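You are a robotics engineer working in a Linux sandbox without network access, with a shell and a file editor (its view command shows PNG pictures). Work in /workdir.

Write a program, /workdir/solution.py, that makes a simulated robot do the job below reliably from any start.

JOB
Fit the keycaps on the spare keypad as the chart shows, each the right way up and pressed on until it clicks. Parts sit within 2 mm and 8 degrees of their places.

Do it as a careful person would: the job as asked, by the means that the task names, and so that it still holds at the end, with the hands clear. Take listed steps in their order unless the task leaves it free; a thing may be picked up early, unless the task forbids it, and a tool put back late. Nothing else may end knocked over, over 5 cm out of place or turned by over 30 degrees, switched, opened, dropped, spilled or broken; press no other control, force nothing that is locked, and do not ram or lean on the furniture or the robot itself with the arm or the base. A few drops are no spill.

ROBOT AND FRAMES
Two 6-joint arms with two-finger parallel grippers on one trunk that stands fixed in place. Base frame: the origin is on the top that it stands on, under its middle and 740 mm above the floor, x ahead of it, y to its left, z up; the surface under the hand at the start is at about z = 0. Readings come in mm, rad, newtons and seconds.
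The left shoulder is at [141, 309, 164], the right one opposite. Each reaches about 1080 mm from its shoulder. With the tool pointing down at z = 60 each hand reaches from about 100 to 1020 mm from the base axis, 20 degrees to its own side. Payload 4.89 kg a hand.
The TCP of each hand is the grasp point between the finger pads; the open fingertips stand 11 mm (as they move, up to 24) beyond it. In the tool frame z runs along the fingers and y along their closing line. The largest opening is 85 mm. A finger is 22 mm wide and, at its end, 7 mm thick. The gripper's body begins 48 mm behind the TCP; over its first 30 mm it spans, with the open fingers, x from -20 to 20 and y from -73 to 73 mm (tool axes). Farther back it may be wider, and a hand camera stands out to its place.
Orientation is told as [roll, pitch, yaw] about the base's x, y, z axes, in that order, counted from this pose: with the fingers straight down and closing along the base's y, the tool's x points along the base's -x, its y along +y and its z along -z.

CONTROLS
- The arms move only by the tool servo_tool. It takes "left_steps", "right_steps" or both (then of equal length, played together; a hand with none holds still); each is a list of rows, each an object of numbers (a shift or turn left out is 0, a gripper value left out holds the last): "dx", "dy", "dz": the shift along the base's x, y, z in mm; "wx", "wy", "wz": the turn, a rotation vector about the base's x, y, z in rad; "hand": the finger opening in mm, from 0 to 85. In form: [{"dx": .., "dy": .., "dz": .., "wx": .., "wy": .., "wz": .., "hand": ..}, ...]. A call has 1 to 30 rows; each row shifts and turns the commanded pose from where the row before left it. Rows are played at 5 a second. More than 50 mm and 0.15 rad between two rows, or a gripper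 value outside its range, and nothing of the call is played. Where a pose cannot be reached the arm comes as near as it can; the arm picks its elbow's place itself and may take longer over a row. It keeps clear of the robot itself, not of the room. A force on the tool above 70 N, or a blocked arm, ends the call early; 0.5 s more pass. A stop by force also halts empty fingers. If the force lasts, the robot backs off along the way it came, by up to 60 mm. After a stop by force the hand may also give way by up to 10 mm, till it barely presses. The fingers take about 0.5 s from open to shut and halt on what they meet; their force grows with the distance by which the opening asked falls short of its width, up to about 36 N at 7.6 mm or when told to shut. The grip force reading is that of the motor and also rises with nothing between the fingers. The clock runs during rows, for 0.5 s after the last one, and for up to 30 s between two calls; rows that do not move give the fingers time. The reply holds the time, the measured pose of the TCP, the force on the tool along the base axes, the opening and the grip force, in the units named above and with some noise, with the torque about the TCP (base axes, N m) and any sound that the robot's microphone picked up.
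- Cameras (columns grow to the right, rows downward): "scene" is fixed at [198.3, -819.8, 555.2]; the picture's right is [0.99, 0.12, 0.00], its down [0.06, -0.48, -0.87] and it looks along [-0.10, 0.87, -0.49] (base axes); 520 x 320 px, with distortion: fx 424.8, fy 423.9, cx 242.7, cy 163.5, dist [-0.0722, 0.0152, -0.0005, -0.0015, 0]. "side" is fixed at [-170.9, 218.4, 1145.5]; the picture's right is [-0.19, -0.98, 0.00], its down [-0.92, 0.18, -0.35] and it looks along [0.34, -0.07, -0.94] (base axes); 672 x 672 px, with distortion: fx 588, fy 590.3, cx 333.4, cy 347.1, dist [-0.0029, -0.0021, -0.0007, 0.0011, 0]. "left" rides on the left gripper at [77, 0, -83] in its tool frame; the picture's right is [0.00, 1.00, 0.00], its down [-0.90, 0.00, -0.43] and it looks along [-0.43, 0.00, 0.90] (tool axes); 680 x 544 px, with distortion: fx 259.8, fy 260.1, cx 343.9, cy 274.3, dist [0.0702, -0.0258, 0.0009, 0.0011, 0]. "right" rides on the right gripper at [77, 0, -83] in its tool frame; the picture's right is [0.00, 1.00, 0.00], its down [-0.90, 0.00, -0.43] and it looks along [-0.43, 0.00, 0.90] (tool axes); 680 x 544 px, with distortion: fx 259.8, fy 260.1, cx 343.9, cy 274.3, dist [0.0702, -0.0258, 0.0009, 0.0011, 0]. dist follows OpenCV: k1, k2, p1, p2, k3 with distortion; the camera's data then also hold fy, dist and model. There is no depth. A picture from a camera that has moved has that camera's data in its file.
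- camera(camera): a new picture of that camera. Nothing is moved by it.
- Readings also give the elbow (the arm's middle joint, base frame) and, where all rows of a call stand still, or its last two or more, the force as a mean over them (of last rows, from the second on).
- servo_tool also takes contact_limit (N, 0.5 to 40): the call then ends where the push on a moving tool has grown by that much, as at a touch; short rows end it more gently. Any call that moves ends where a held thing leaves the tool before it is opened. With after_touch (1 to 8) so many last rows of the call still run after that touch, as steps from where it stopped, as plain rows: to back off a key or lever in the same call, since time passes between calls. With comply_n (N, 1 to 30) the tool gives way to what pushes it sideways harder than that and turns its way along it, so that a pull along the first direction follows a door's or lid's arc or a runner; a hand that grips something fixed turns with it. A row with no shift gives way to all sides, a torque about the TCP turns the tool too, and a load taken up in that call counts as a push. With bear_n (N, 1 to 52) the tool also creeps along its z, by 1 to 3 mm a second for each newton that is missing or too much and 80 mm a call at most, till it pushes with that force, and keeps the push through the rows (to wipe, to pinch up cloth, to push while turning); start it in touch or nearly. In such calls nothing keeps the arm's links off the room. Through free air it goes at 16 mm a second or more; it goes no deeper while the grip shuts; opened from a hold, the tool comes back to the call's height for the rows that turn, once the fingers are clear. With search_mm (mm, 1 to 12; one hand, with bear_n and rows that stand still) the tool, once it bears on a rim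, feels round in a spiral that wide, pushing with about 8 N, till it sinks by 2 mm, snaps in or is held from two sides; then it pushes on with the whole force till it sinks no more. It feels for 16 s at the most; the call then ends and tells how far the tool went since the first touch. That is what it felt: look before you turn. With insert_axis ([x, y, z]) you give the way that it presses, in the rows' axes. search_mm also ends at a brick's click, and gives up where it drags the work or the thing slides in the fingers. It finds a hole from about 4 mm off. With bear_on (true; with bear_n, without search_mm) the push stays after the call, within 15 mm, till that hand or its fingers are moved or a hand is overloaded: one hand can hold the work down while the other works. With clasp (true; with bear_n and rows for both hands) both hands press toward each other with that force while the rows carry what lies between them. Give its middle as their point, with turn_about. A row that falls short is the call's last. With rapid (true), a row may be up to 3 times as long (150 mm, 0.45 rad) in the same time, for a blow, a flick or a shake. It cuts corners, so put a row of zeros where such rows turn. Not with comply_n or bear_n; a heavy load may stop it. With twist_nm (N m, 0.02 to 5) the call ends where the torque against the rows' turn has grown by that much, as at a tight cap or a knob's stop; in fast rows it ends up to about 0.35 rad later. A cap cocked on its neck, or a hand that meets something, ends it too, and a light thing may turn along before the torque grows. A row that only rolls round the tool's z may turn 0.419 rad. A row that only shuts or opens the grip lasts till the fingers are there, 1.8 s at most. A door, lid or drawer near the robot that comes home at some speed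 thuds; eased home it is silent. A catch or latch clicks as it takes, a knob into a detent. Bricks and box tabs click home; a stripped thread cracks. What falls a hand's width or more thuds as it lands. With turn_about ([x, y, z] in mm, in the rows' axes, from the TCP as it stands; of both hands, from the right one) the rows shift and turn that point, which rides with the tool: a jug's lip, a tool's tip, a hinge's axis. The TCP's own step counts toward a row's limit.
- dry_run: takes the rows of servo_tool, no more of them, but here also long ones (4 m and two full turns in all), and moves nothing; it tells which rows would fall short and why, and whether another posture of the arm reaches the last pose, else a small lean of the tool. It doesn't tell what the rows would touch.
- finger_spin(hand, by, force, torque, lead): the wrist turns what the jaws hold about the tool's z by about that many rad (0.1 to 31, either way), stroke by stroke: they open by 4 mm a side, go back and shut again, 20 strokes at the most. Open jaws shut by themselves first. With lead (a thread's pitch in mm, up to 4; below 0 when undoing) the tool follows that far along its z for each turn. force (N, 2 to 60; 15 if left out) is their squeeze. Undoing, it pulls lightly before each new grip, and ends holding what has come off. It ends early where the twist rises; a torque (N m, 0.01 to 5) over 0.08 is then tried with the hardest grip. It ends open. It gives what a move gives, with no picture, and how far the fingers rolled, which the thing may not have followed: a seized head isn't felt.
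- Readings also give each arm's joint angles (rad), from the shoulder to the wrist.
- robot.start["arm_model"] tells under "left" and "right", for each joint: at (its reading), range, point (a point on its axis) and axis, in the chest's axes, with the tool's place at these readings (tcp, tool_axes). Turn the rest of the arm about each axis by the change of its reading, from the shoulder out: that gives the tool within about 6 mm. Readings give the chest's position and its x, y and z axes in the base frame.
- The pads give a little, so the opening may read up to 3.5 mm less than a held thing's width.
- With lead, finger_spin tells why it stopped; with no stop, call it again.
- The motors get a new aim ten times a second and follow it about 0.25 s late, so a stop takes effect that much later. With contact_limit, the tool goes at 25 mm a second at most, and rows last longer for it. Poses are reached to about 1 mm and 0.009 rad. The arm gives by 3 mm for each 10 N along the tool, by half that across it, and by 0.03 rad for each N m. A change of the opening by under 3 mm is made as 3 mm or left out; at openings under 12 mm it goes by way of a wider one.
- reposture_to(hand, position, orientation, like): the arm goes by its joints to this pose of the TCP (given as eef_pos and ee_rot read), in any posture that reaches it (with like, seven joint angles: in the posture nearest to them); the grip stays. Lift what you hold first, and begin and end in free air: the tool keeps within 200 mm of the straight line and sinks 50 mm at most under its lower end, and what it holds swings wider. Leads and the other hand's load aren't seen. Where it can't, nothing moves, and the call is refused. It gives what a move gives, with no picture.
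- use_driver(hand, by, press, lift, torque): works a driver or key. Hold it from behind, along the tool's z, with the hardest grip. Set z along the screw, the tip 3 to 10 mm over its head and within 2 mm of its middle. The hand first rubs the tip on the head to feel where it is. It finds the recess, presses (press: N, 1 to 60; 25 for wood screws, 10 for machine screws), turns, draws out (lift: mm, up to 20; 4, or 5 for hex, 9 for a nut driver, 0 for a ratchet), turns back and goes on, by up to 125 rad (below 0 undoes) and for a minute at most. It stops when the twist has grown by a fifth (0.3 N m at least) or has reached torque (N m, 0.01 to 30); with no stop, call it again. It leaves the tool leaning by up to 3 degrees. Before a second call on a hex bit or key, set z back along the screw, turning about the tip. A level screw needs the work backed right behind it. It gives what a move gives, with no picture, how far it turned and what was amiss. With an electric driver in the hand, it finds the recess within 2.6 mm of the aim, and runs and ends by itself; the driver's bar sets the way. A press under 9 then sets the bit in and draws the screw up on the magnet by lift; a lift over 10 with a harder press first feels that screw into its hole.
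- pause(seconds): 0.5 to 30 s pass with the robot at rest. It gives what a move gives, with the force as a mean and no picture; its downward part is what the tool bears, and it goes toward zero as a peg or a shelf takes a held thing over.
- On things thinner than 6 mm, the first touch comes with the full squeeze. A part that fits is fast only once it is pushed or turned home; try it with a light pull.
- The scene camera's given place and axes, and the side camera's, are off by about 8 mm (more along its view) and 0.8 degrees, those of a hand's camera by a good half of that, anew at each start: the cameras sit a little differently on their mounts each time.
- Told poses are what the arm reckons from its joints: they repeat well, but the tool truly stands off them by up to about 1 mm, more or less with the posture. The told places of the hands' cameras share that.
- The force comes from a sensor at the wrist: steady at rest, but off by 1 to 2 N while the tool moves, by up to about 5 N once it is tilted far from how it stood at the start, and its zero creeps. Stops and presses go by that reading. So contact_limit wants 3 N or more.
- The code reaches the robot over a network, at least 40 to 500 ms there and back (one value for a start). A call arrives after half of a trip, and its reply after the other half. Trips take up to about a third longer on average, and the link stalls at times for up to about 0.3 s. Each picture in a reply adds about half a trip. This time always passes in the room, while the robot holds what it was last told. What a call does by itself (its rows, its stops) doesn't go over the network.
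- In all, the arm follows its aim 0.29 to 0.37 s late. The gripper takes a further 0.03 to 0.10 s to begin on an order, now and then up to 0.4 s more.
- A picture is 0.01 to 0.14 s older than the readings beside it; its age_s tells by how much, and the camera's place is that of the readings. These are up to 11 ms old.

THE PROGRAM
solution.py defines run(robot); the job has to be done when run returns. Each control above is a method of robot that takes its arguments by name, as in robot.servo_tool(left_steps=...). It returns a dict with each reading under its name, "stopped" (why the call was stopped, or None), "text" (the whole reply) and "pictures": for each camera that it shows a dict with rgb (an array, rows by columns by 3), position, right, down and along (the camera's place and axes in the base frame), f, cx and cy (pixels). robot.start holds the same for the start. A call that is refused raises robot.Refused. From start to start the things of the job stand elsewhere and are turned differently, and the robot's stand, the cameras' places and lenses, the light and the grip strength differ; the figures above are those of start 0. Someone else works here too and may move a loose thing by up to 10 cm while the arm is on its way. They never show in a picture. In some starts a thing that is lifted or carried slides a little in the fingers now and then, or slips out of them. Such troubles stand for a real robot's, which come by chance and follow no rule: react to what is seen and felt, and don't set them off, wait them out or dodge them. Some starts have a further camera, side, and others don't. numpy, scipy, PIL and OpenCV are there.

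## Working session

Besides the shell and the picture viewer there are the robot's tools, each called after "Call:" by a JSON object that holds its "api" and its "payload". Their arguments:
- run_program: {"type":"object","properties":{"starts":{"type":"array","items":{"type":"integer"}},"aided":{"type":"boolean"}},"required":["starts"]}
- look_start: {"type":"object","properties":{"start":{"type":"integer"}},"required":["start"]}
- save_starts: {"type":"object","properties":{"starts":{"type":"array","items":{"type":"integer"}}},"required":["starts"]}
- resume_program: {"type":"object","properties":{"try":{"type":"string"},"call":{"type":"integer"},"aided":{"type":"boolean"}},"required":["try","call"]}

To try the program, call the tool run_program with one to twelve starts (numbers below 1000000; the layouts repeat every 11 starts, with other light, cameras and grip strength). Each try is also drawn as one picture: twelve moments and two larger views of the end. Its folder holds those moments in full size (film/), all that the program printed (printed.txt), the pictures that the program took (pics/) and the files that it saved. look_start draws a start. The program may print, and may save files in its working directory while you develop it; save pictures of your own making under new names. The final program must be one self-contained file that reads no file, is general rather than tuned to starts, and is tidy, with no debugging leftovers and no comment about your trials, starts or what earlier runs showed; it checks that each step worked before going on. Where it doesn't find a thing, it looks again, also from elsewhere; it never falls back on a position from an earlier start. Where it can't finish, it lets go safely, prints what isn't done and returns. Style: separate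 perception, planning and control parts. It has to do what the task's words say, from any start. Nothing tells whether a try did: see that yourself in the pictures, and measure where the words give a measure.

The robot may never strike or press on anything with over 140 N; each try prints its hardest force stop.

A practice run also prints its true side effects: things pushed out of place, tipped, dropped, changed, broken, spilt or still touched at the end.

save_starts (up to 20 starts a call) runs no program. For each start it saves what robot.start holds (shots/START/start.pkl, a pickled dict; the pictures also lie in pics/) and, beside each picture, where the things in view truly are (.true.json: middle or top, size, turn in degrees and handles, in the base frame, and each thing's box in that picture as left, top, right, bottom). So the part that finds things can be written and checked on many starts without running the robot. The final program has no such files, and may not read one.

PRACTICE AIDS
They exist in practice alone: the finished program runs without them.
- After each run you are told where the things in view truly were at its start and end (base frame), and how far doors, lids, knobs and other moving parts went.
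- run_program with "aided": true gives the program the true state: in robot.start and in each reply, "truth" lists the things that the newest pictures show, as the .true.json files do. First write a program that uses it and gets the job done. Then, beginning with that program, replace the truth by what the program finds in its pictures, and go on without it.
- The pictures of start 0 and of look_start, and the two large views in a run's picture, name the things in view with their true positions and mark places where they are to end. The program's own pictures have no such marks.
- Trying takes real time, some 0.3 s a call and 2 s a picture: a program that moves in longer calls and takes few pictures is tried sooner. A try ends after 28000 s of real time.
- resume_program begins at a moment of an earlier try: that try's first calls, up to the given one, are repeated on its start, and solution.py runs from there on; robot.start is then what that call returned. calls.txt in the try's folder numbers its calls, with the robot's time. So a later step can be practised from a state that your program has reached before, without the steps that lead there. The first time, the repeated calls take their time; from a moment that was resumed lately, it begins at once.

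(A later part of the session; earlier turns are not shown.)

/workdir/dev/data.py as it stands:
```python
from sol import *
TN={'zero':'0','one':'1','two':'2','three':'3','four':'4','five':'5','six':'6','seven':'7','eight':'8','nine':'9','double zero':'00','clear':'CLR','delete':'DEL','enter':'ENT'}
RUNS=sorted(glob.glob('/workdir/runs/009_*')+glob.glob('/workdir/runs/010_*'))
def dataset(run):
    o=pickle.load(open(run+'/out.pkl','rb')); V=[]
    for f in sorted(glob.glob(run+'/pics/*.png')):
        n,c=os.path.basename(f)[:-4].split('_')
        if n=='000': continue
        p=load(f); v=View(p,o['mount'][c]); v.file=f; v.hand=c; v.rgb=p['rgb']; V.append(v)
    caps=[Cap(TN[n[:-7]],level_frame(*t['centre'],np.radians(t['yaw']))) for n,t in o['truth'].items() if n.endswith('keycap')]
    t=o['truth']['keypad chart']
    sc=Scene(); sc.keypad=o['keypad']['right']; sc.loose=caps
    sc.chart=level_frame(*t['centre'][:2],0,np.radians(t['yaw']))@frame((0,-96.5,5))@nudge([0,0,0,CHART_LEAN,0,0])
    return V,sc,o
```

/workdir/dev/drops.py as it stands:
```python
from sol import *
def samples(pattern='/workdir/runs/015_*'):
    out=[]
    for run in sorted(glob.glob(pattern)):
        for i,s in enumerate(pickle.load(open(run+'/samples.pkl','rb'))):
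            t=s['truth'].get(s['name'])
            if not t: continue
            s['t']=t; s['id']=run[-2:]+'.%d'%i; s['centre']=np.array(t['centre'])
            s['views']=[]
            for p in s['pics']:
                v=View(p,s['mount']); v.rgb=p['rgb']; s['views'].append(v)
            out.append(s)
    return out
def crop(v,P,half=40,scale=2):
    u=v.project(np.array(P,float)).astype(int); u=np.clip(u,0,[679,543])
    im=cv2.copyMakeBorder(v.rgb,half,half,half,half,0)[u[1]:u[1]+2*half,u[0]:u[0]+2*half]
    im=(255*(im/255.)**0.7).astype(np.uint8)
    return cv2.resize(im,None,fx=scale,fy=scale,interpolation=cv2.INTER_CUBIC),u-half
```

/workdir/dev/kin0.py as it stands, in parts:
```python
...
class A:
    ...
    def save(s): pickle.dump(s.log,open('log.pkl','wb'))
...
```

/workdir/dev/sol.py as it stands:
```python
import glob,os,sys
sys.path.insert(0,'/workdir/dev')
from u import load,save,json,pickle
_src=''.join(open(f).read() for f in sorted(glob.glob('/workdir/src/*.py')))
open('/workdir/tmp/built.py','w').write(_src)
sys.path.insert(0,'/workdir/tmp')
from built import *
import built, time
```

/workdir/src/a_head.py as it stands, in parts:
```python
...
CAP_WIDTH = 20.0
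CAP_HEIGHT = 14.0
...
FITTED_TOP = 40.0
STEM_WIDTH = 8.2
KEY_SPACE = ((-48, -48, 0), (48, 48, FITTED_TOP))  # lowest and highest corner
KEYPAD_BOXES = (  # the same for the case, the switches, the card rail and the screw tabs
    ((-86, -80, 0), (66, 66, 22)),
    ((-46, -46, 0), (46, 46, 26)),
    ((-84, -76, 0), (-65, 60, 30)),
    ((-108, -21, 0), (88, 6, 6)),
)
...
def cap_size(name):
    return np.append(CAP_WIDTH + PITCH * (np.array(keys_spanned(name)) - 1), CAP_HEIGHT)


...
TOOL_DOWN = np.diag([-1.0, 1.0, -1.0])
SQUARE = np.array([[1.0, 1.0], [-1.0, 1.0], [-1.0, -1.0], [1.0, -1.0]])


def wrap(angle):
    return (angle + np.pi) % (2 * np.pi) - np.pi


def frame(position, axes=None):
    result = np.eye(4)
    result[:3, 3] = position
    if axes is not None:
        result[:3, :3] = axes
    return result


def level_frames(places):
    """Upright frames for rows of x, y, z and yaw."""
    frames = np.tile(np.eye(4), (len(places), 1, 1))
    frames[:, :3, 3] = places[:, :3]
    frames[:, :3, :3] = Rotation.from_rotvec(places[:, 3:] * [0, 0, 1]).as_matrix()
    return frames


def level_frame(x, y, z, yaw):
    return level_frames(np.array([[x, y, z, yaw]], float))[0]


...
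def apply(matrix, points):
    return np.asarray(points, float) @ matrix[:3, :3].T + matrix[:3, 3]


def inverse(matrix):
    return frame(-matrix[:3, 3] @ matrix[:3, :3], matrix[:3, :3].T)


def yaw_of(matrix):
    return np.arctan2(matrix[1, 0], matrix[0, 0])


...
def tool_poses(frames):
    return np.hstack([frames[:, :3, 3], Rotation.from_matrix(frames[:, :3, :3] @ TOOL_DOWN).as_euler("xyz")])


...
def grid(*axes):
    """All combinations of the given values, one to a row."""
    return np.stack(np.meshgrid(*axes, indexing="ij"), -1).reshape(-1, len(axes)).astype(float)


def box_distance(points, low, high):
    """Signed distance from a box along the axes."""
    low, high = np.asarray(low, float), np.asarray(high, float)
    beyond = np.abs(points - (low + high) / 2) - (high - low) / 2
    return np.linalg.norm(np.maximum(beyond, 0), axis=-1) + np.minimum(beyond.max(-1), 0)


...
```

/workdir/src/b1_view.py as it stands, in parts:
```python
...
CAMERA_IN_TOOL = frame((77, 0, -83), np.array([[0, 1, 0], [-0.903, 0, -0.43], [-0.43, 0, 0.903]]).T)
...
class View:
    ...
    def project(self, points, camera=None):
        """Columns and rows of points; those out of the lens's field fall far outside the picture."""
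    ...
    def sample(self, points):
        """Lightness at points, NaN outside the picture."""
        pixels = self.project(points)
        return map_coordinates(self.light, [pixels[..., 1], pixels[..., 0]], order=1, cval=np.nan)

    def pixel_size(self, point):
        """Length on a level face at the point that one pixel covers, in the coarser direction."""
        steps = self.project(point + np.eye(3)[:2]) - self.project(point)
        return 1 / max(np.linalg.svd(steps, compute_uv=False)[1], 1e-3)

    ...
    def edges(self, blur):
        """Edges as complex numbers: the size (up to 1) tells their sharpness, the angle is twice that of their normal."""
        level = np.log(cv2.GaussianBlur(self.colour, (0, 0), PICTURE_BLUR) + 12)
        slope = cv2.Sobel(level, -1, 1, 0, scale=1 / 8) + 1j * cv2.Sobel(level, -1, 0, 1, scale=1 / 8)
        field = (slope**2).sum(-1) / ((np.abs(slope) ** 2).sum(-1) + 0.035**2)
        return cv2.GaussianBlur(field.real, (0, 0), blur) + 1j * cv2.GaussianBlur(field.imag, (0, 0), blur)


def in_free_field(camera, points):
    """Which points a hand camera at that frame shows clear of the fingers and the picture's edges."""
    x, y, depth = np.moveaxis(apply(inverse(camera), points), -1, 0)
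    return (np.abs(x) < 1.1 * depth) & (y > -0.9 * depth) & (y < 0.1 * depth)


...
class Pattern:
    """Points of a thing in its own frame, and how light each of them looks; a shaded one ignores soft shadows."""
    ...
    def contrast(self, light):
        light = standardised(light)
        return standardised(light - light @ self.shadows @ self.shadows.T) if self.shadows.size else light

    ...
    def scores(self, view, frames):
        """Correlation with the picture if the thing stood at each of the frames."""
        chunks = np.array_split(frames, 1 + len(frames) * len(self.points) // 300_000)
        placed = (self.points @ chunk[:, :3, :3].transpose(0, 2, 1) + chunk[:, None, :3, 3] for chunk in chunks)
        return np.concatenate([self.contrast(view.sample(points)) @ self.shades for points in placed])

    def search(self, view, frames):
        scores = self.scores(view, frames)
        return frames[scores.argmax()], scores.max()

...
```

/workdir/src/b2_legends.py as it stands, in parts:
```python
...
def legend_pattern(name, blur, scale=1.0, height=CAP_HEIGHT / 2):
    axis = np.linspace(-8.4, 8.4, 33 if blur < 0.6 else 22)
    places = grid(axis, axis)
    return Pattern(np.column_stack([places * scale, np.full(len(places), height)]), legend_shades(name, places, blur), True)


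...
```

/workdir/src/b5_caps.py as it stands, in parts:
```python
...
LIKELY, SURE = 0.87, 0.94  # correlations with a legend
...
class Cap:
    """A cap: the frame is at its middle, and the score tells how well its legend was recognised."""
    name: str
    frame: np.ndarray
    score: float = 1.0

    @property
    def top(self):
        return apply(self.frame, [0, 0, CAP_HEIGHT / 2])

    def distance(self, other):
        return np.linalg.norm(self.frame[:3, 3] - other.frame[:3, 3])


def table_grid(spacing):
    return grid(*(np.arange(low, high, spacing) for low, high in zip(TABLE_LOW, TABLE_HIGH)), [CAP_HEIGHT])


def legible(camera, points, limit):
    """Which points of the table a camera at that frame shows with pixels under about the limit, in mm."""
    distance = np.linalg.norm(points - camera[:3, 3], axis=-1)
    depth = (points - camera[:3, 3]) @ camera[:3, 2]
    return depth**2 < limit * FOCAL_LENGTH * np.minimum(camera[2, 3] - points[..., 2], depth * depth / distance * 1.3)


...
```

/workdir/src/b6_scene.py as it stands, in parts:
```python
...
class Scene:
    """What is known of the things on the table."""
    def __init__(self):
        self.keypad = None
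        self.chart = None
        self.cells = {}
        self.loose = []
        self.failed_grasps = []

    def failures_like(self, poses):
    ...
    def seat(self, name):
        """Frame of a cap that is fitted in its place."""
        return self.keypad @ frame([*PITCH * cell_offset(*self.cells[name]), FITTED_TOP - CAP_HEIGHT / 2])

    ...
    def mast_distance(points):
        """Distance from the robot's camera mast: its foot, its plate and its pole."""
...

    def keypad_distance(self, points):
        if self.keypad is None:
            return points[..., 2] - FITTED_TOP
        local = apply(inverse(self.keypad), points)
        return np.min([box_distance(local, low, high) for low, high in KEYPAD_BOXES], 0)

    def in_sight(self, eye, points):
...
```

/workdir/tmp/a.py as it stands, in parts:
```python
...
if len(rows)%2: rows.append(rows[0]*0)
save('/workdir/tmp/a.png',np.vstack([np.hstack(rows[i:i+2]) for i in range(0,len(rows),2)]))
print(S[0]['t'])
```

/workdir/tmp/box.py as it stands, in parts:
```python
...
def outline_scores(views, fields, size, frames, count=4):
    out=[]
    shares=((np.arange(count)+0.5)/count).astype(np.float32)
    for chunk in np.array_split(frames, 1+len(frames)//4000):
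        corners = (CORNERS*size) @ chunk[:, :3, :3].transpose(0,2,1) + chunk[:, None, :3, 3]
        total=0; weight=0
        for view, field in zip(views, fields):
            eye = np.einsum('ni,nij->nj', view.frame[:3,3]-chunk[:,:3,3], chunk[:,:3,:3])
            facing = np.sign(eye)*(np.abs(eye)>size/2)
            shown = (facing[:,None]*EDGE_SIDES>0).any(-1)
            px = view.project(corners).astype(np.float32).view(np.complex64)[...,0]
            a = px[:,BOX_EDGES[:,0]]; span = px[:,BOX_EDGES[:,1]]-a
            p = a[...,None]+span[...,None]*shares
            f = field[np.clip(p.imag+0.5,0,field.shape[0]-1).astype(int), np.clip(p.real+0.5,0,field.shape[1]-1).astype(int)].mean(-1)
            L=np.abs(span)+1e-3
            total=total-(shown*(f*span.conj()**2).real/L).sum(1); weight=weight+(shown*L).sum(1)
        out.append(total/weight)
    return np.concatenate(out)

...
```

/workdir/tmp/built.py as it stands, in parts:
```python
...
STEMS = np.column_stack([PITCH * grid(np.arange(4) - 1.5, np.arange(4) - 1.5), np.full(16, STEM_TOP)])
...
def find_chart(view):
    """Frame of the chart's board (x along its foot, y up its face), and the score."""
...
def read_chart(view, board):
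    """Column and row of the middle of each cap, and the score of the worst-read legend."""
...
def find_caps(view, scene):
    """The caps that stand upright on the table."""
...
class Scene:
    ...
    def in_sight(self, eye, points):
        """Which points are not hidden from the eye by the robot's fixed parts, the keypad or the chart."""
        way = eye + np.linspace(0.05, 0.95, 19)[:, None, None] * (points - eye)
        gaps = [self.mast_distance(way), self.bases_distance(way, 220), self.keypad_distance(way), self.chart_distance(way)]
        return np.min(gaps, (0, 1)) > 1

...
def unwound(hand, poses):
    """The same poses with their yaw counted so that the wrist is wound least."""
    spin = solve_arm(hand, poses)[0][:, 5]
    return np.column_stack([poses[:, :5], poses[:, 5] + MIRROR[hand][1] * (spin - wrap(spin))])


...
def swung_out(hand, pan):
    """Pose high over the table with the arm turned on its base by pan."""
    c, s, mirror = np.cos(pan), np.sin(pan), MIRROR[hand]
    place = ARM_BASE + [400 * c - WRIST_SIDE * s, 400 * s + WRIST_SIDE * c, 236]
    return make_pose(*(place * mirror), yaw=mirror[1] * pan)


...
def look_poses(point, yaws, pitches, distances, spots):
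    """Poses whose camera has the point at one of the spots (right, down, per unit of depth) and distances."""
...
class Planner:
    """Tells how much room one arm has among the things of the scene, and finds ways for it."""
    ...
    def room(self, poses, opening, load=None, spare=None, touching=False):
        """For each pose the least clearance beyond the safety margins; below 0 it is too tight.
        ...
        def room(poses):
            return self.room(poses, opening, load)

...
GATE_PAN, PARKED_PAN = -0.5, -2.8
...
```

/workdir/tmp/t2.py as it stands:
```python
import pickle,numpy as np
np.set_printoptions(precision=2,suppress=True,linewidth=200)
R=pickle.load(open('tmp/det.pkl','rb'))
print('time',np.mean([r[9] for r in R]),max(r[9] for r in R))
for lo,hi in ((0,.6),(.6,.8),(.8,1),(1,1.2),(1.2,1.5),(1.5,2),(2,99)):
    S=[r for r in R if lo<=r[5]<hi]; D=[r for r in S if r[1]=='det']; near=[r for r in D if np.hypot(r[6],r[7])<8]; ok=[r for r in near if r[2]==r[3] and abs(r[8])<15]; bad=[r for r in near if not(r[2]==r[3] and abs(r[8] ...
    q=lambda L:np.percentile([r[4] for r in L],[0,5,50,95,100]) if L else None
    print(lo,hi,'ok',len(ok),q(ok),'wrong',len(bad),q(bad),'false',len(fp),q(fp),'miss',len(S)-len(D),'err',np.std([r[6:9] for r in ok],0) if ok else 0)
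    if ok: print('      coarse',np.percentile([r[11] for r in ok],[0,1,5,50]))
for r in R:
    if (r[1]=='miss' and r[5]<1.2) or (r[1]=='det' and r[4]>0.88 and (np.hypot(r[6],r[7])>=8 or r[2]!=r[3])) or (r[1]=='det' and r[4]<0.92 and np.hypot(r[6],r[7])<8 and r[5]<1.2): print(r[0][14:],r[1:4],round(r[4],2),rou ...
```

```bash
cd /workdir; cat > tmp/t.py <<'E'
import sys; sys.path.insert(0,'dev')
from data import *
built.LIKELY=0.6
R=[]
for run in RUNS:
    V,sc,o=dataset(run); v=V[0]
    b,s=find_chart(v); cells,w=read_chart(v,b); print(run[-10:],round(s,2),round(w,2),cells['ENT'],cells['6'])
    for v in V[1::2]:
        t=time.time(); C=find_caps(v,sc); dt=time.time()-t
        for c in C:
            m=min(sc.loose,key=lambda k:np.linalg.norm((k.frame-c.frame)[:2,3])); d=(c.frame-m.frame)[:2,3]
            R.append((v.file,'det',c.name,m.name,c.score,v.pixel_size(c.top),*d,np.degrees(wrap(yaw_of(c.frame)-yaw_of(m.frame))),dt,c.frame[:2,3],0))
        for m in sc.loose:
            top=m.frame[:3,3]+[0,0,7]
            if in_free_field(v.frame,top) and sc.in_sight(v.frame[:3,3],top[None])[0] and not any(np.linalg.norm((c.frame-m.frame)[:2,3])<8 for c in C):
                R.append((v.file,'miss','',m.name,0,v.pixel_size(top),0,0,0,dt,m.frame[:2,3],v.project(top)))
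pickle.dump(R,open('tmp/det.pkl','wb'))
E
sed -i '/coarse/d' tmp/t2.py; OMP_NUM_THREADS=1 timeout 550 python3 tmp/t.py && python3 tmp/t2.py | cut -c1-250 | head -40
```

```text
009_start2 0.95 0.86 (np.float64(3.0), np.float64(2.5)) (2, 1)
009_start5 0.99 0.85 (np.float64(3.0), np.float64(2.5)) (2, 1)
10_start10 0.99 0.87 (np.float64(3.0), np.float64(2.5)) (2, 1)
10_start11 0.98 0.89 (np.float64(3.0), np.float64(2.5)) (2, 1)
10_start12 0.99 0.86 (np.float64(3.0), np.float64(2.5)) (2, 1)
10_start14 0.99 0.87 (np.float64(3.0), np.float64(2.5)) (2, 1)
10_start15 0.99 0.85 (np.float64(3.0), np.float64(2.5)) (2, 1)
10_start17 0.98 0.86 (np.float64(3.0), np.float64(2.5)) (2, 1)
10_start18 0.98 0.83 (np.float64(3.0), np.float64(2.5)) (2, 1)
10_start19 0.99 0.85 (np.float64(3.0), np.float64(2.5)) (2, 1)
010_start9 0.99 0.9 (np.float64(3.0), np.float64(2.5)) (2, 1)
time 0.4923776631080079 1.4319374561309814
0 0.6 ok 192 [0.97 0.98 0.99 1.   1.  ] wrong 2 [0.78 0.78 0.81 0.84 0.84] false 2 [0.99 0.99 0.99 0.99 0.99] miss 2 err [0.5  0.51 0.32]
0.6 0.8 ok 155 [0.89 0.96 0.98 0.99 1.  ] wrong 1 [0.71 0.71 0.71 0.71 0.71] false 19 [0.62 0.64 0.65 0.98 0.98] miss 1 err [0.46 0.52 0.42]
0.8 1 ok 174 [0.93 0.95 0.98 0.99 0.99] wrong 1 [0.69 0.69 0.69 0.69 0.69] false 17 [0.61 0.61 0.63 0.69 0.72] miss 1 err [0.58 0.66 0.4 ]
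1 1.2 ok 100 [0.93 0.94 0.97 0.99 0.99] wrong 0 None false 60 [0.6  0.6  0.65 0.72 0.97] miss 0 err [0.71 0.93 0.47]
1.2 1.5 ok 60 [0.89 0.9  0.95 0.98 0.98] wrong 1 [0.81 0.81 0.81 0.81 0.81] false 23 [0.62 0.64 0.67 0.95 0.98] miss 2 err [0.73 0.95 0.88]
1.5 2 ok 32 [0.81 0.84 0.93 0.97 0.98] wrong 0 None false 2 [0.61 0.61 0.62 0.62 0.62] miss 2 err [0.93 1.27 0.79]
2 99 ok 0 None wrong 0 None false 0 None miss 0 err 0
009_start2/pics/057_right.png ('det', '8', '8') 0.84 0.52 [99.49 85.38] 0
009_start2/pics/179_left.png ('det', '9', '6') 0.78 0.43 [  67.47 -113.44] 0
010_start10/pics/018_right.png ('det', 'ENT', 'ENT') 0.95 1.42 [ 245.52 -148.38] 0
010_start10/pics/052_right.png ('det', 'ENT', 'ENT') 0.96 1.0 [ 245.28 -148.88] 0
010_start10/pics/052_right.png ('miss', '', 'ENT') 0 0.95 [ 164. -171.] [307.31 240.21]
010_start10/pics/100_right.png ('det', 'ENT', 'ENT') 0.99 0.42 [ 163.02 -186.84] 0
010_start10/pics/100_right.png ('miss', '', 'ENT') 0 0.44 [ 164. -171.] [379.62 117.1 ]
010_start10/pics/153_left.png ('det', '1', 'CLR') 0.71 0.77 [142.8  115.42] 0
010_start11/pics/018_right.png ('det', '1', '1') 0.98 1.49 [217.21 266.24] 0
010_start11/pics/070_right.png ('det', '1', '1') 0.99 0.6 [217.85 265.8 ] 0
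010_start11/pics/070_right.png ('miss', '', '1') 0 0.72 [153. 265.] [179.92 262.1 ]
010_start11/pics/086_right.png ('det', '1', '1') 0.98 0.75 [218.14 265.86] 0
010_start11/pics/116_right.png ('det', '9', '9') 0.89 0.67 [  86.13 -132.01] 0
010_start18/pics/018_right.png ('det', '9', '9') 0.93 1.42 [ 232.14 -148.43] 0
010_start18/pics/049_right.png ('det', '9', '9') 0.97 1.04 [ 231.21 -148.33] 0
010_start18/pics/102_right.png ('det', '9', '9') 0.98 0.7 [ 230.73 -149.06] 0
010_start18/pics/102_right.png ('miss', '', '9') 0 0.54 [ 286. -164.] [308.41 193.37]
010_start19/pics/143_left.png ('det', '4', '8') 0.69 0.98 [ 86.   227.44] 0
```

```bash
cd /workdir; python3 - <<'E'
def sub(f,a,b):
    s=open(f).read(); assert s.count(a)==1,(f,a,s.count(a)); open(f,'w').write(s.replace(a,b))
f='src/b5_caps.py'
sub(f,'''    @property
    def top(self):
        return apply(self.frame, [0, 0, CAP_HEIGHT / 2])

    def distance(self, other):
        return np.linalg.norm(self.frame[:3, 3] - other.frame[:3, 3])
''','''    @property
    def middle(self):
        return self.frame[:3, 3]

    @property
    def top(self):
        return apply(self.frame, [0, 0, CAP_HEIGHT / 2])

    @property
    def stands(self):
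        """Whether it stands upright on the table."""
        return self.frame[2, 2] > 0.999 and self.middle[2] < CAP_HEIGHT / 2 + 1

    def distance(self, other):
        return np.linalg.norm(self.middle - other.middle)
''')
f='src/b6_scene.py'
sub(f,'''    def keypad_distance(self, points):
        if self.keypad is None:
            return points[..., 2] - FITTED_TOP
        local = apply(inverse(self.keypad), points)
        return np.min([box_distance(local, low, high) for low, high in KEYPAD_BOXES], 0)
''','''    def keypad_distance(self, points, each_key=False):
        """Distance from the keypad, with its keys taken as one block or each by itself."""
        if self.keypad is None:
            return points[..., 2] - FITTED_TOP
        local = apply(inverse(self.keypad), points)
        keys = self._key_boxes() if each_key else [KEY_SPACE]
        return np.min([box_distance(local, low, high) for low, high in (*KEYPAD_BOXES, *keys)], 0)

    def _key_boxes(self):
        stem = np.array([STEM_WIDTH, STEM_WIDTH, 0]) / 2
        caps = [(apply(inverse(self.keypad), self.seat(name)[:3, 3]), cap_size(name) / 2) for name in self.fitted]
        return [(top * [1, 1, 0] - stem, top + stem) for top in STEMS] + [(at - half, at + half) for at, half in caps]

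    def leaves_room_for(self, size, frames):
        """Which boxes of that size would not lie inside something else that is known."""
        core = placed(CORNERS * (size - 8), frames)
        gaps = [core[..., 2] - 2, self.keypad_distance(core, each_key=True), self.mast_distance(core)]
        gaps += [box_distance(apply(inverse(cap.frame), core), -cap_size(cap.name) / 2, cap_size(cap.name) / 2)
                 for cap in self.loose if cap.score > SURE]
        return np.min(gaps, (0, 2)) > -1
''')
sub(f,'''        self.failed_grasps = []
''','''        self.fitted = set()
        self.failed_grasps = []
''')
f='src/a_head.py'
sub(f,'''def inverse(matrix):''','''def placed(points, frames):
    """The points as they lie in each of the frames."""
    return points @ frames[:, :3, :3].transpose(0, 2, 1) + frames[:, None, :3, 3]


def inverse(matrix):''')
sub(f,'''[-1.0, -1.0], [1.0, -1.0]])
''','''[-1.0, -1.0], [1.0, -1.0]])
CORNERS = np.array(list(itertools.product((-0.5, 0.5), repeat=3)))
CUBE_TURNS = np.rint(Rotation.create_group("O").as_matrix())
''')
f='src/b1_view.py'
sub(f,'''        placed = (self.points @ chunk[:, :3, :3].transpose(0, 2, 1) + chunk[:, None, :3, 3] for chunk in chunks)
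        return np.concatenate([self.contrast(view.sample(points)) @ self.shades for points in placed])
''','''        return np.concatenate([self.contrast(view.sample(placed(self.points, chunk))) @ self.shades for chunk in chunks])
''')
E
cat > src/b5c_tumbled.py <<'E'
# ---- Caps that have tumbled ----

BOX_EDGES = np.array([pair for pair in itertools.combinations(range(8), 2) if np.abs(np.subtract(*CORNERS[list(pair)])).sum() == 1])
BOX_SEARCH = (  # blur in pixels, boxes kept, least spacing between them, variants tried of each, and step
    (2.5, 4000, 2, 8, 2.0), (1.5, 600, 3, 16, 1.2), (0.8, 80, 5, 30, 0.6), (0.5, 8, 12, 60, 0.25),
)
RANDOM = np.random.default_rng(0)


def outline_scores(views, fields, size, frames):
    """For each frame, how much of the outline of a box there runs along edges of the pictures."""
    if len(frames) > 5000:
        return np.concatenate([outline_scores(views, fields, size, part) for part in np.array_split(frames, 2)])
    corners, support, length = placed(CORNERS * size, frames), 0, 0
    for view, field in zip(views, fields):
        eye = np.einsum("ni,nij->nj", view.frame[:3, 3] - frames[:, :3, 3], frames[:, :3, :3])
        shown = ((eye * (np.abs(eye) > size / 2))[:, None] * CORNERS[BOX_EDGES].sum(1) > 0).any(-1)
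        ends = (view.project(corners) @ [1, 1j]).astype(np.complex64)[:, BOX_EDGES]
        span = ends[..., 1] - ends[..., 0]
        pixels = ends[..., :1] + span[..., None] * np.float32([0.125, 0.375, 0.625, 0.875]) + (0.5 + 0.5j)
        rows, columns = (np.clip(part, 0, limit - 1).astype(int) for part, limit in zip((pixels.imag, pixels.real), field.shape))
        support -= (shown * (field[rows, columns].mean(-1) * span.conj() ** 2).real / (np.abs(span) + 1e-3)).sum(1)
        length += (shown * np.abs(span)).sum(1)
    return support / length


def fit_boxes(views, scene, size, frames, free):
    """The few best outlines, and their scores, reached from the frames by the free shifts and turns."""
    for blur, count, spacing, variants, step in BOX_SEARCH:
        score = functools.partial(outline_scores, views, [view.edges(blur) for view in views], size)
        frames = frames[np.argsort(-score(frames))[:8 * count]]
        frames = frames[scene.leaves_room_for(size, frames)]
        if len(frames) == 0:
            return frames, np.zeros(0)
        distinct = np.unique(frames[:, :3, 3] // spacing, axis=0, return_index=True)[1]
        frames = frames[np.sort(distinct)[:count]]
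        for _ in range(3):
            trials = np.repeat(frames, variants, 0)
            motions = RANDOM.normal(size=(len(trials), 6)) * step * np.isin(range(6), free)
            motions[::variants] = 0
            trials[:, :3, 3] += motions[:, :3]
            trials[:, :3, :3] = Rotation.from_rotvec(motions[:, 3:] * 1.5 / size.max()).as_matrix() @ trials[:, :3, :3]
            scores = score(trials).reshape(-1, variants)
            frames = trials[np.arange(len(frames)) * variants + scores.argmax(1)]
    return frames, scores.max(1) * scene.leaves_room_for(size, frames)


def boxes_on_table(view, scene, name):
    """Middles of things on the table that have the outline of that cap, lying on any face; the clearest first."""
    size, spots = cap_size(name), table_grid(3) - [0, 0, CAP_HEIGHT / 2]
    spots = spots[in_free_field(view.frame, spots) & legible(view.frame, spots, 1.5)]
    busy = cv2.GaussianBlur(np.abs(view.edges(1.0)), (0, 0), 8)
    spots = spots[map_coordinates(busy, view.project(spots).T[::-1], order=0) > 0.04]
    spots = spots[scene.in_sight(view.frame[:3, 3], spots)]
    if len(spots) == 0:
        return []
    spots = np.repeat(spots, 30, 0)
    frames = level_frames(np.column_stack([spots, RANDOM.uniform(0, 2 * np.pi, len(spots))]))
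    frames[:, :3, :3] = frames[:, :3, :3] @ RANDOM.choice(CUBE_TURNS, len(frames))
    frames[:, 2, 3] = np.abs(frames[:, 2, :3]) @ size / 2
    frames, scores = fit_boxes([view], scene, size, frames, (0, 1, 5))
    return [(frames[i, :3, 3], scores[i]) for i in np.argsort(-scores) if scores[i] > 0.4]


@functools.cache
def socket_pattern(name):
    half = cap_size(name) / 2
    places = grid(np.arange(1.5 - half[0], half[0] - 1), np.arange(1.5 - half[1], half[1] - 1), [-half[2]])
    from_socket = np.abs(np.abs(places) - (half - CAP_WIDTH / 2))[:, :2].max(1)
    return Pattern(places, ndtr((from_socket - STEM_WIDTH / 2) / 0.8))


def orient(views, name, box):
    """The cap that fills a box, turned so that its legend or its sockets show best."""
    def evidence(candidate):
        shifted = candidate @ level_frames(grid(range(-2, 3), range(-2, 3), [0], [0]))
        best = [0.0]
        for view in views:
            eye = apply(inverse(candidate), view.frame[:3, 3])
            if abs(eye[2]) > 0.3 * np.linalg.norm(eye):
                best.append((legend_pattern(name, 0.7) if eye[2] > 0 else socket_pattern(name)).search(view, shifted)[1])
        return np.mean(sorted(best)[-2:])

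    size = cap_size(name)
    candidates = [box @ frame(0, turn) for turn in CUBE_TURNS if np.allclose(np.abs(turn) @ size, size)]
    return max((Cap(name, candidate, evidence(candidate)) for candidate in candidates), key=lambda cap: cap.score)


def resting(cap):
    """The cap laid exactly on the table, if it nearly lies so."""
    axis = np.abs(cap.frame[2, :3]).argmax()
    normal, height = cap.frame[:3, axis] * np.sign(cap.frame[2, axis]), cap_size(cap.name)[axis] / 2
    if normal[2] < 0.98 or abs(cap.middle[2] - height) > 2.5:
        return cap
    levelling = Rotation.align_vectors([0, 0, 1], normal)[0].as_matrix()
    return Cap(cap.name, frame([*cap.middle[:2], height], levelling @ cap.frame[:3, :3]), cap.score)


def locate_cap(views, scene, name, middle, reach):
    """The cap, lying in any way within reach (along x, y and z) of the middle; None if it is not there."""
    frames = np.tile(np.eye(4), (int(max(np.prod(reach) * 8, 30_000)), 1, 1))
    frames[:, :3, 3] = middle + RANDOM.uniform(-1, 1, (len(frames), 3)) * reach
    frames[:, :3, :3] = Rotation.random(len(frames), RANDOM).as_matrix()
    found = [(orient(views, name, box), outline) for box, outline in zip(*fit_boxes(views, scene, cap_size(name), frames, range(6)))]
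    return sorted(found, key=lambda pair: -pair[0].score - pair[1])


E
cat > tmp/b.py <<'E'
import sys; sys.path.insert(0,'/workdir/dev')
from drops import *
def scene_of(s):
    sc=Scene(); sc.keypad=s['keypad']; sc.chart=s['chart']; sc.cells=s['cells']
    for n,t in s['truth'].items():
        if n==s['name']: continue
        if np.linalg.norm(sc.seat(n)[:3,3]-t['centre'])<2: sc.fitted.add(n)
        else: sc.loose.append(Cap(n,level_frame(*t['centre'],np.radians(t['yaw']))))
    return sc
if __name__=='__main__':
  for s in samples()[int(sys.argv[1])::2]:
    sc=scene_of(s); t=time.time(); V=s['views'][1:]
    if s['centre'][2]>15: F=locate_cap(V,sc,s['name'],sc.keypad[:3,3]+[0,0,38],(85,85,12)); sus=''
    else:
        b=boxes_on_table(s['views'][0],sc,s['name']); sus=[(int(np.linalg.norm(p-s['centre'])),round(float(x),2)) for p,x in b[:4]]
        F=locate_cap(V,sc,s['name'],s['centre']+[4,-3,3],(12,12,6))
    d=lambda c:float(np.linalg.norm(c.middle-s['centre']).round(1))
    c,o=F[0]; r=resting(c)
    print(s['id'],s['name'],len(V),'tilt',s['t']['tilt'],int(np.degrees(np.arccos(c.frame[2,2]))),'R' if r is not c else '-','yaw',int(np.degrees(wrap(yaw_of(r.frame)-np.radians(s['t']['yaw'])))),'err',d(r),'out %.2f ev %.2f'%(o,c.score),'false',[(d(c),round(float(o),2),round(float(c.score),2)) for c,o in F if d(c)>6][:1],sus,round(time.time()-t),flush=True)
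E
(OMP_NUM_THREADS=1 timeout 550 python3 tmp/b.py 0 > tmp/o0.txt 2>&1 & sleep 3; OMP_NUM_THREADS=1 timeout 550 python3 tmp/b.py 1 > tmp/o1.txt 2>&1; wait); sort tmp/o0.txt tmp/o1.txt
```

```text
                                                                          ~~~~~~~~~^^^^^^^^^^^^^^^^^^^^^^^^^^^^^^^^^^^^^^^^^^^^^^^^
                                                                          ~~~~~~~~~^^^^^^^^^^^^^^^^^^^^^^^^^^^^^^^^^^^^^^^^^^^^^^^^
                                ~~~~~^^^^^^^^
                                ~~~~~^^^^^^^^
                           ~~~~~~~~~~~~~~^^^^^^^^^^^^^^^^^^^^^^^^^^^
                           ~~~~~~~~~~~~~~^^^^^^^^^^^^^^^^^^^^^^^^^^^
                           ~~~~~~~~~~~~~~^^^^^^^^^^^^^^^^^^^^^^^^^^^
                           ~~~~~~~~~~~~~~^^^^^^^^^^^^^^^^^^^^^^^^^^^
                           ~~~~~~~~~~~~~~^^^^^^^^^^^^^^^^^^^^^^^^^^^
                           ~~~~~~~~~~~~~~^^^^^^^^^^^^^^^^^^^^^^^^^^^
           ~~~~~~~~^~~~~~~~
           ~~~~~~~~^~~~~~~~
    F=locate_cap(V,sc,s['name'],s['centre']+[4,-3,3],(12,12,6))
    F=locate_cap(V,sc,s['name'],s['centre']+[4,-3,3],(12,12,6))
    found = [(orient(views, name, box), outline) for box, outline in zip(*fit_boxes(views, scene, cap_size(name), frames, range(6)))]
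    found = [(orient(views, name, box), outline) for box, outline in zip(*fit_boxes(views, scene, cap_size(name), frames, range(6)))]
    frames = frames[np.argsort(-score(frames))[:8 * count]]
    frames = frames[np.argsort(-score(frames))[:8 * count]]
    return np.concatenate([outline_scores(views, fields, size, part) for part in np.array_split(frames, 2)])
    return np.concatenate([outline_scores(views, fields, size, part) for part in np.array_split(frames, 2)])
    return np.concatenate([outline_scores(views, fields, size, part) for part in np.array_split(frames, 2)])
    return np.concatenate([outline_scores(views, fields, size, part) for part in np.array_split(frames, 2)])
    return np.concatenate([outline_scores(views, fields, size, part) for part in np.array_split(frames, 2)])
    return np.concatenate([outline_scores(views, fields, size, part) for part in np.array_split(frames, 2)])
    return support / length
    return support / length
  File "/workdir/tmp/b.py", line 16, in <module>
  File "/workdir/tmp/b.py", line 16, in <module>
  File "/workdir/tmp/built.py", line 577, in outline_scores
  File "/workdir/tmp/built.py", line 577, in outline_scores
  File "/workdir/tmp/built.py", line 577, in outline_scores
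  File "/workdir/tmp/built.py", line 577, in outline_scores
  File "/workdir/tmp/built.py", line 577, in outline_scores
  File "/workdir/tmp/built.py", line 577, in outline_scores
  File "/workdir/tmp/built.py", line 588, in outline_scores
  File "/workdir/tmp/built.py", line 588, in outline_scores
  File "/workdir/tmp/built.py", line 595, in fit_boxes
  File "/workdir/tmp/built.py", line 595, in fit_boxes
  File "/workdir/tmp/built.py", line 668, in locate_cap
  File "/workdir/tmp/built.py", line 668, in locate_cap
44.0 ENT 4 tilt 42 43 - yaw 0 err 1.6 out 0.88 ev 0.95 false [(6.1, 0.53, 0.51)]  9
44.1 7 4 tilt 180 178 R yaw 88 err 0.7 out 0.71 ev 0.97 false [(8.1, 0.32, 0.83)] [(1, 0.65), (5, 0.59), (279, 0.52), (106, 0.45)] 4
44.2 0 4 tilt 113 110 - yaw 0 err 1.2 out 0.78 ev 0.79 false [(6.7, 0.6, 0.65)]  9
44.3 DEL 4 tilt 90 92 R yaw -1 err 0.8 out 0.65 ev 0.70 false [(6.8, 0.45, 0.58)] [(1, 0.78), (5, 0.63), (281, 0.56), (150, 0.5)] 5
44.4 4 4 tilt 0 5 - yaw 0 err 0.8 out 0.60 ev 0.94 false [(43.0, 0.45, 0.6)]  9
44.5 6 4 tilt 90 89 R yaw 0 err 0.7 out 0.73 ev 0.69 false [(11.5, 0.23, 0.34)] [(0, 0.67), (6, 0.53), (252, 0.5), (7, 0.47)] 5
45.0 DEL 4 tilt 74 70 - yaw -7 err 1.0 out 0.67 ev 0.69 false [(50.3, 0.5, 0.4)]  8
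45.1 8 4 tilt 180 179 R yaw 0 err 1.0 out 0.81 ev 0.97 false [(6.5, 0.48, 0.88)] [(0, 0.65), (5, 0.56), (195, 0.53), (201, 0.49)] 4
45.2 CLR 4 tilt 0 4 R yaw -1 err 1.2 out 0.89 ev 0.91 false [(6.8, 0.5, 0.52)] [(115, 0.45), (163, 0.42), (333, 0.42), (294, 0.42)] 4
45.3 4 4 tilt 90 89 R yaw 26 err 0.3 out 0.63 ev 0.90 false [(21.6, 0.26, 0.47)] [(0, 0.74), (0, 0.72), (84, 0.44), (109, 0.42)] 4
45.4 0 4 tilt 0 4 - yaw -1 err 1.3 out 0.76 ev 0.96 false [(48.8, 0.51, 0.33)]  9
45.5 9 4 tilt 90 90 R yaw -178 err 1.0 out 0.76 ev 0.38 false [(12.7, 0.22, 0.45)] [(2, 0.55), (225, 0.44), (190, 0.44), (185, 0.44)] 4
47.0 ENT 4 tilt 90 88 - yaw 163 err 0.7 out 0.87 ev 0.38 false [(39.7, 0.54, 0.42)]  9
47.1 2 4 tilt 0 2 R yaw 0 err 0.5 out 0.77 ev 0.98 false [(7.2, 0.39, 0.77)] [(0, 0.69), (4, 0.57), (4, 0.48), (6, 0.45)] 4
47.2 DEL 4 tilt 140 141 - yaw 89 err 1.4 out 0.88 ev 0.92 false [(39.7, 0.54, 0.35)]  9
47.3 5 4 tilt 0 2 R yaw 0 err 0.3 out 0.80 ev 0.96 false [(9.2, 0.45, 0.51)] [(0, 0.62), (5, 0.58), (4, 0.46), (15, 0.43)] 4
47.4 6 4 tilt 0 4 - yaw -1 err 1.5 out 0.61 ev 0.96 false [(34.9, 0.47, 0.47)]  9
47.5 7 4 tilt 0 1 R yaw 0 err 0.7 out 0.76 ev 0.96 false [(7.9, 0.38, 0.66)] [(0, 0.82), (4, 0.56), (357, 0.47), (237, 0.46)] 4
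51.0 0 4 tilt 68 69 - yaw 0 err 0.9 out 0.76 ev 0.74 false [(7.6, 0.57, 0.61)]  9
51.1 9 3 tilt 90 88 R yaw 124 err 0.7 out 0.69 ev 0.27 false [(7.0, 0.41, 0.35)] [(0, 0.68), (235, 0.51), (253, 0.46), (25, 0.43)] 4
51.2 00 4 tilt 0 3 - yaw 0 err 1.5 out 0.74 ev 0.94 false [(14.6, 0.43, 0.5)]  9
51.3 DEL 1 tilt 180 176 - yaw 177 err 5.7 out 0.79 ev 0.48 false [(7.1, 0.75, 0.42)] [(0, 0.74), (4, 0.62), (55, 0.58), (264, 0.53)] 3
51.5 5 4 tilt 90 87 R yaw 0 err 0.7 out 0.71 ev 0.81 false [(8.1, 0.28, 0.47)] [(0, 0.76), (266, 0.55), (265, 0.53), (268, 0.53)] 4
52.0 5 4 tilt 0 3 - yaw 1 err 0.8 out 0.62 ev 0.96 false [(6.4, 0.47, 0.68)]  9
52.2 CLR 4 tilt 5 1 - yaw 0 err 0.8 out 0.85 ev 0.95 false [(8.1, 0.49, 0.73)]  9
52.4 2 4 tilt 90 88 R yaw 0 err 0.5 out 0.78 ev 0.78 false [(6.5, 0.37, 0.64)] [(0, 0.74), (3, 0.63), (4, 0.47), (288, 0.47)] 4
53.0 7 4 tilt 86 85 - yaw 0 err 1.5 out 0.66 ev 0.71 false [(64.0, 0.57, 0.32)]  8
Traceback (most recent call last):
Traceback (most recent call last):
ZeroDivisionError: division by zero
ZeroDivisionError: division by zero
```

```bash
cd /workdir; cat > tmp/c.py <<'E'
import sys; sys.path.insert(0,'/workdir/dev'); sys.path.insert(0,'/workdir/tmp')
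from b import *
rows=[]
for s in samples():
    if s['id'] not in ('45.5','47.0','51.1','44.3','44.5','53.0'): continue
    sc=scene_of(s); V=s['views'][1:]
    c,o=locate_cap(V,sc,s['name'],s['centre'],(5,5,5))[0]
    t=[]
    for v in V:
        im,off=crop(v,s['centre'],25,4)
        px=((v.project(apply(c.frame,CORNERS*cap_size(c.name)))-off)*4+1.5)
        for p,k in zip(px,CORNERS): cv2.circle(im,tuple(p.astype(int)),1,(0,255,0) if k[2]>0 else (255,0,0),-1)
        e=apply(inverse(c.frame),v.frame[:3,3]); cv2.putText(im,'%s %.2f'%(s['id'],e[2]/np.linalg.norm(e)),(2,12),0,0.45,(0,255,0),1)
        t.append(im)
    while len(t)<4: t.append(t[0]*0)
    rows.append(np.hstack(t))
save('/workdir/tmp/a.png',np.vstack([np.hstack(rows[i:i+2]) for i in range(0,6,2)]))
E
OMP_NUM_THREADS=1 timeout 300 python3 tmp/c.py
```

```text
(no output)
```

View /workdir/tmp/a.png

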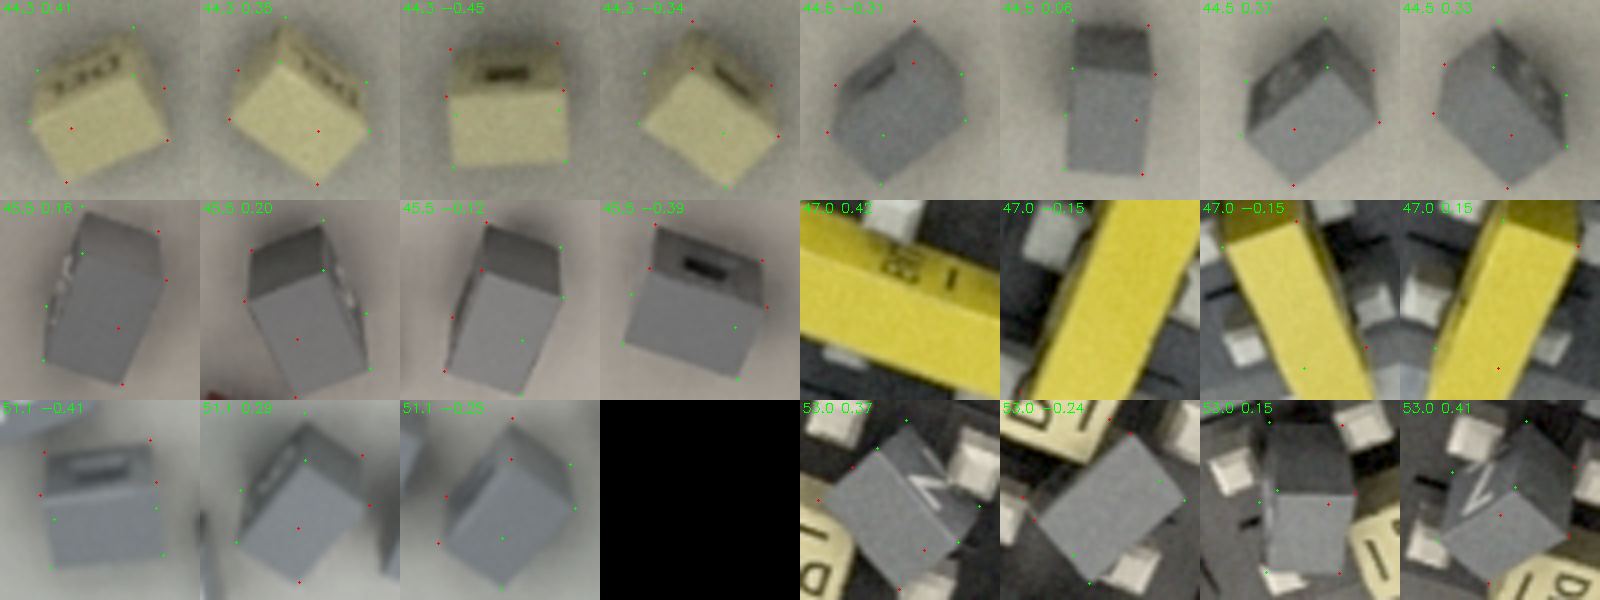

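```bash
cd /workdir; cat > tmp/c.py <<'E'
import sys; sys.path.insert(0,'/workdir/dev'); sys.path.insert(0,'/workdir/tmp')
from b import *
for s in samples():
    if len(s['views'])<5:
        sc=scene_of(s); P=Planner(sc,'left',swung_out('right',PARKED_PAN))
        r=[P.room(unwound('left',look_poses(s['centre'], q * np.pi / 2 + np.pi / 4 + np.array([-.4, 0, .4]), [-0.25, -0.1], [185], [(0, -0.1)])),32).max().round() for q in range(4)]
        print(s['id'],s['centre'],len(s['views']),r,[tool_poses((v.told@inverse(CAMERA_IN_TOOL))[None])[0] for v in s['views'][:1]])
E
OMP_NUM_THREADS=1 timeout 300 python3 tmp/c.py; tail -5 runs/015_start53/calls.txt
```

```text
51.1 [ -2. 220.  10.] 4 [np.float64(69.0), np.float64(29.0), np.float64(-9.0), np.float64(18.0)] [array([152.56, 126.71, 142.67,   0.  ,   0.2 ,  -0.53])]
51.3 [357. 286.   7.] 2 [np.float64(-11.0), np.float64(-4.0), np.float64(-0.0), np.float64(8.0)] [array([255.33, 178.19, 143.08,  -0.  ,   0.2 ,  -1.58])]
51.4 [ 55. -17.   7.] 1 [np.float64(-14.0), np.float64(-10.0), np.float64(-14.0), np.float64(-7.0)] [array([ 86.3 , -72.67, 143.49,  -0.01,   0.2 ,  -2.1 ])]
52.3 [209. 279.  10.] 4 [np.float64(40.0), np.float64(64.0), np.float64(21.0), np.float64(-15.0)] [array([285.08, 185.3 , 142.69,   0.  ,   0.2 ,  -1.04])]
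53.2 [73. 25. 10.] 1 [np.float64(2.0), np.float64(-11.0), np.float64(-2.0), np.float64(-12.0)] [array([119.67,   7.79, 143.37,  -0.  ,   0.2 ,  -1.57])]
299 445.2 s servo_tool
300 446.2 s servo_tool
301 446.3 s dry_run
302 447.9 s servo_tool
303 448.0 s camera
```

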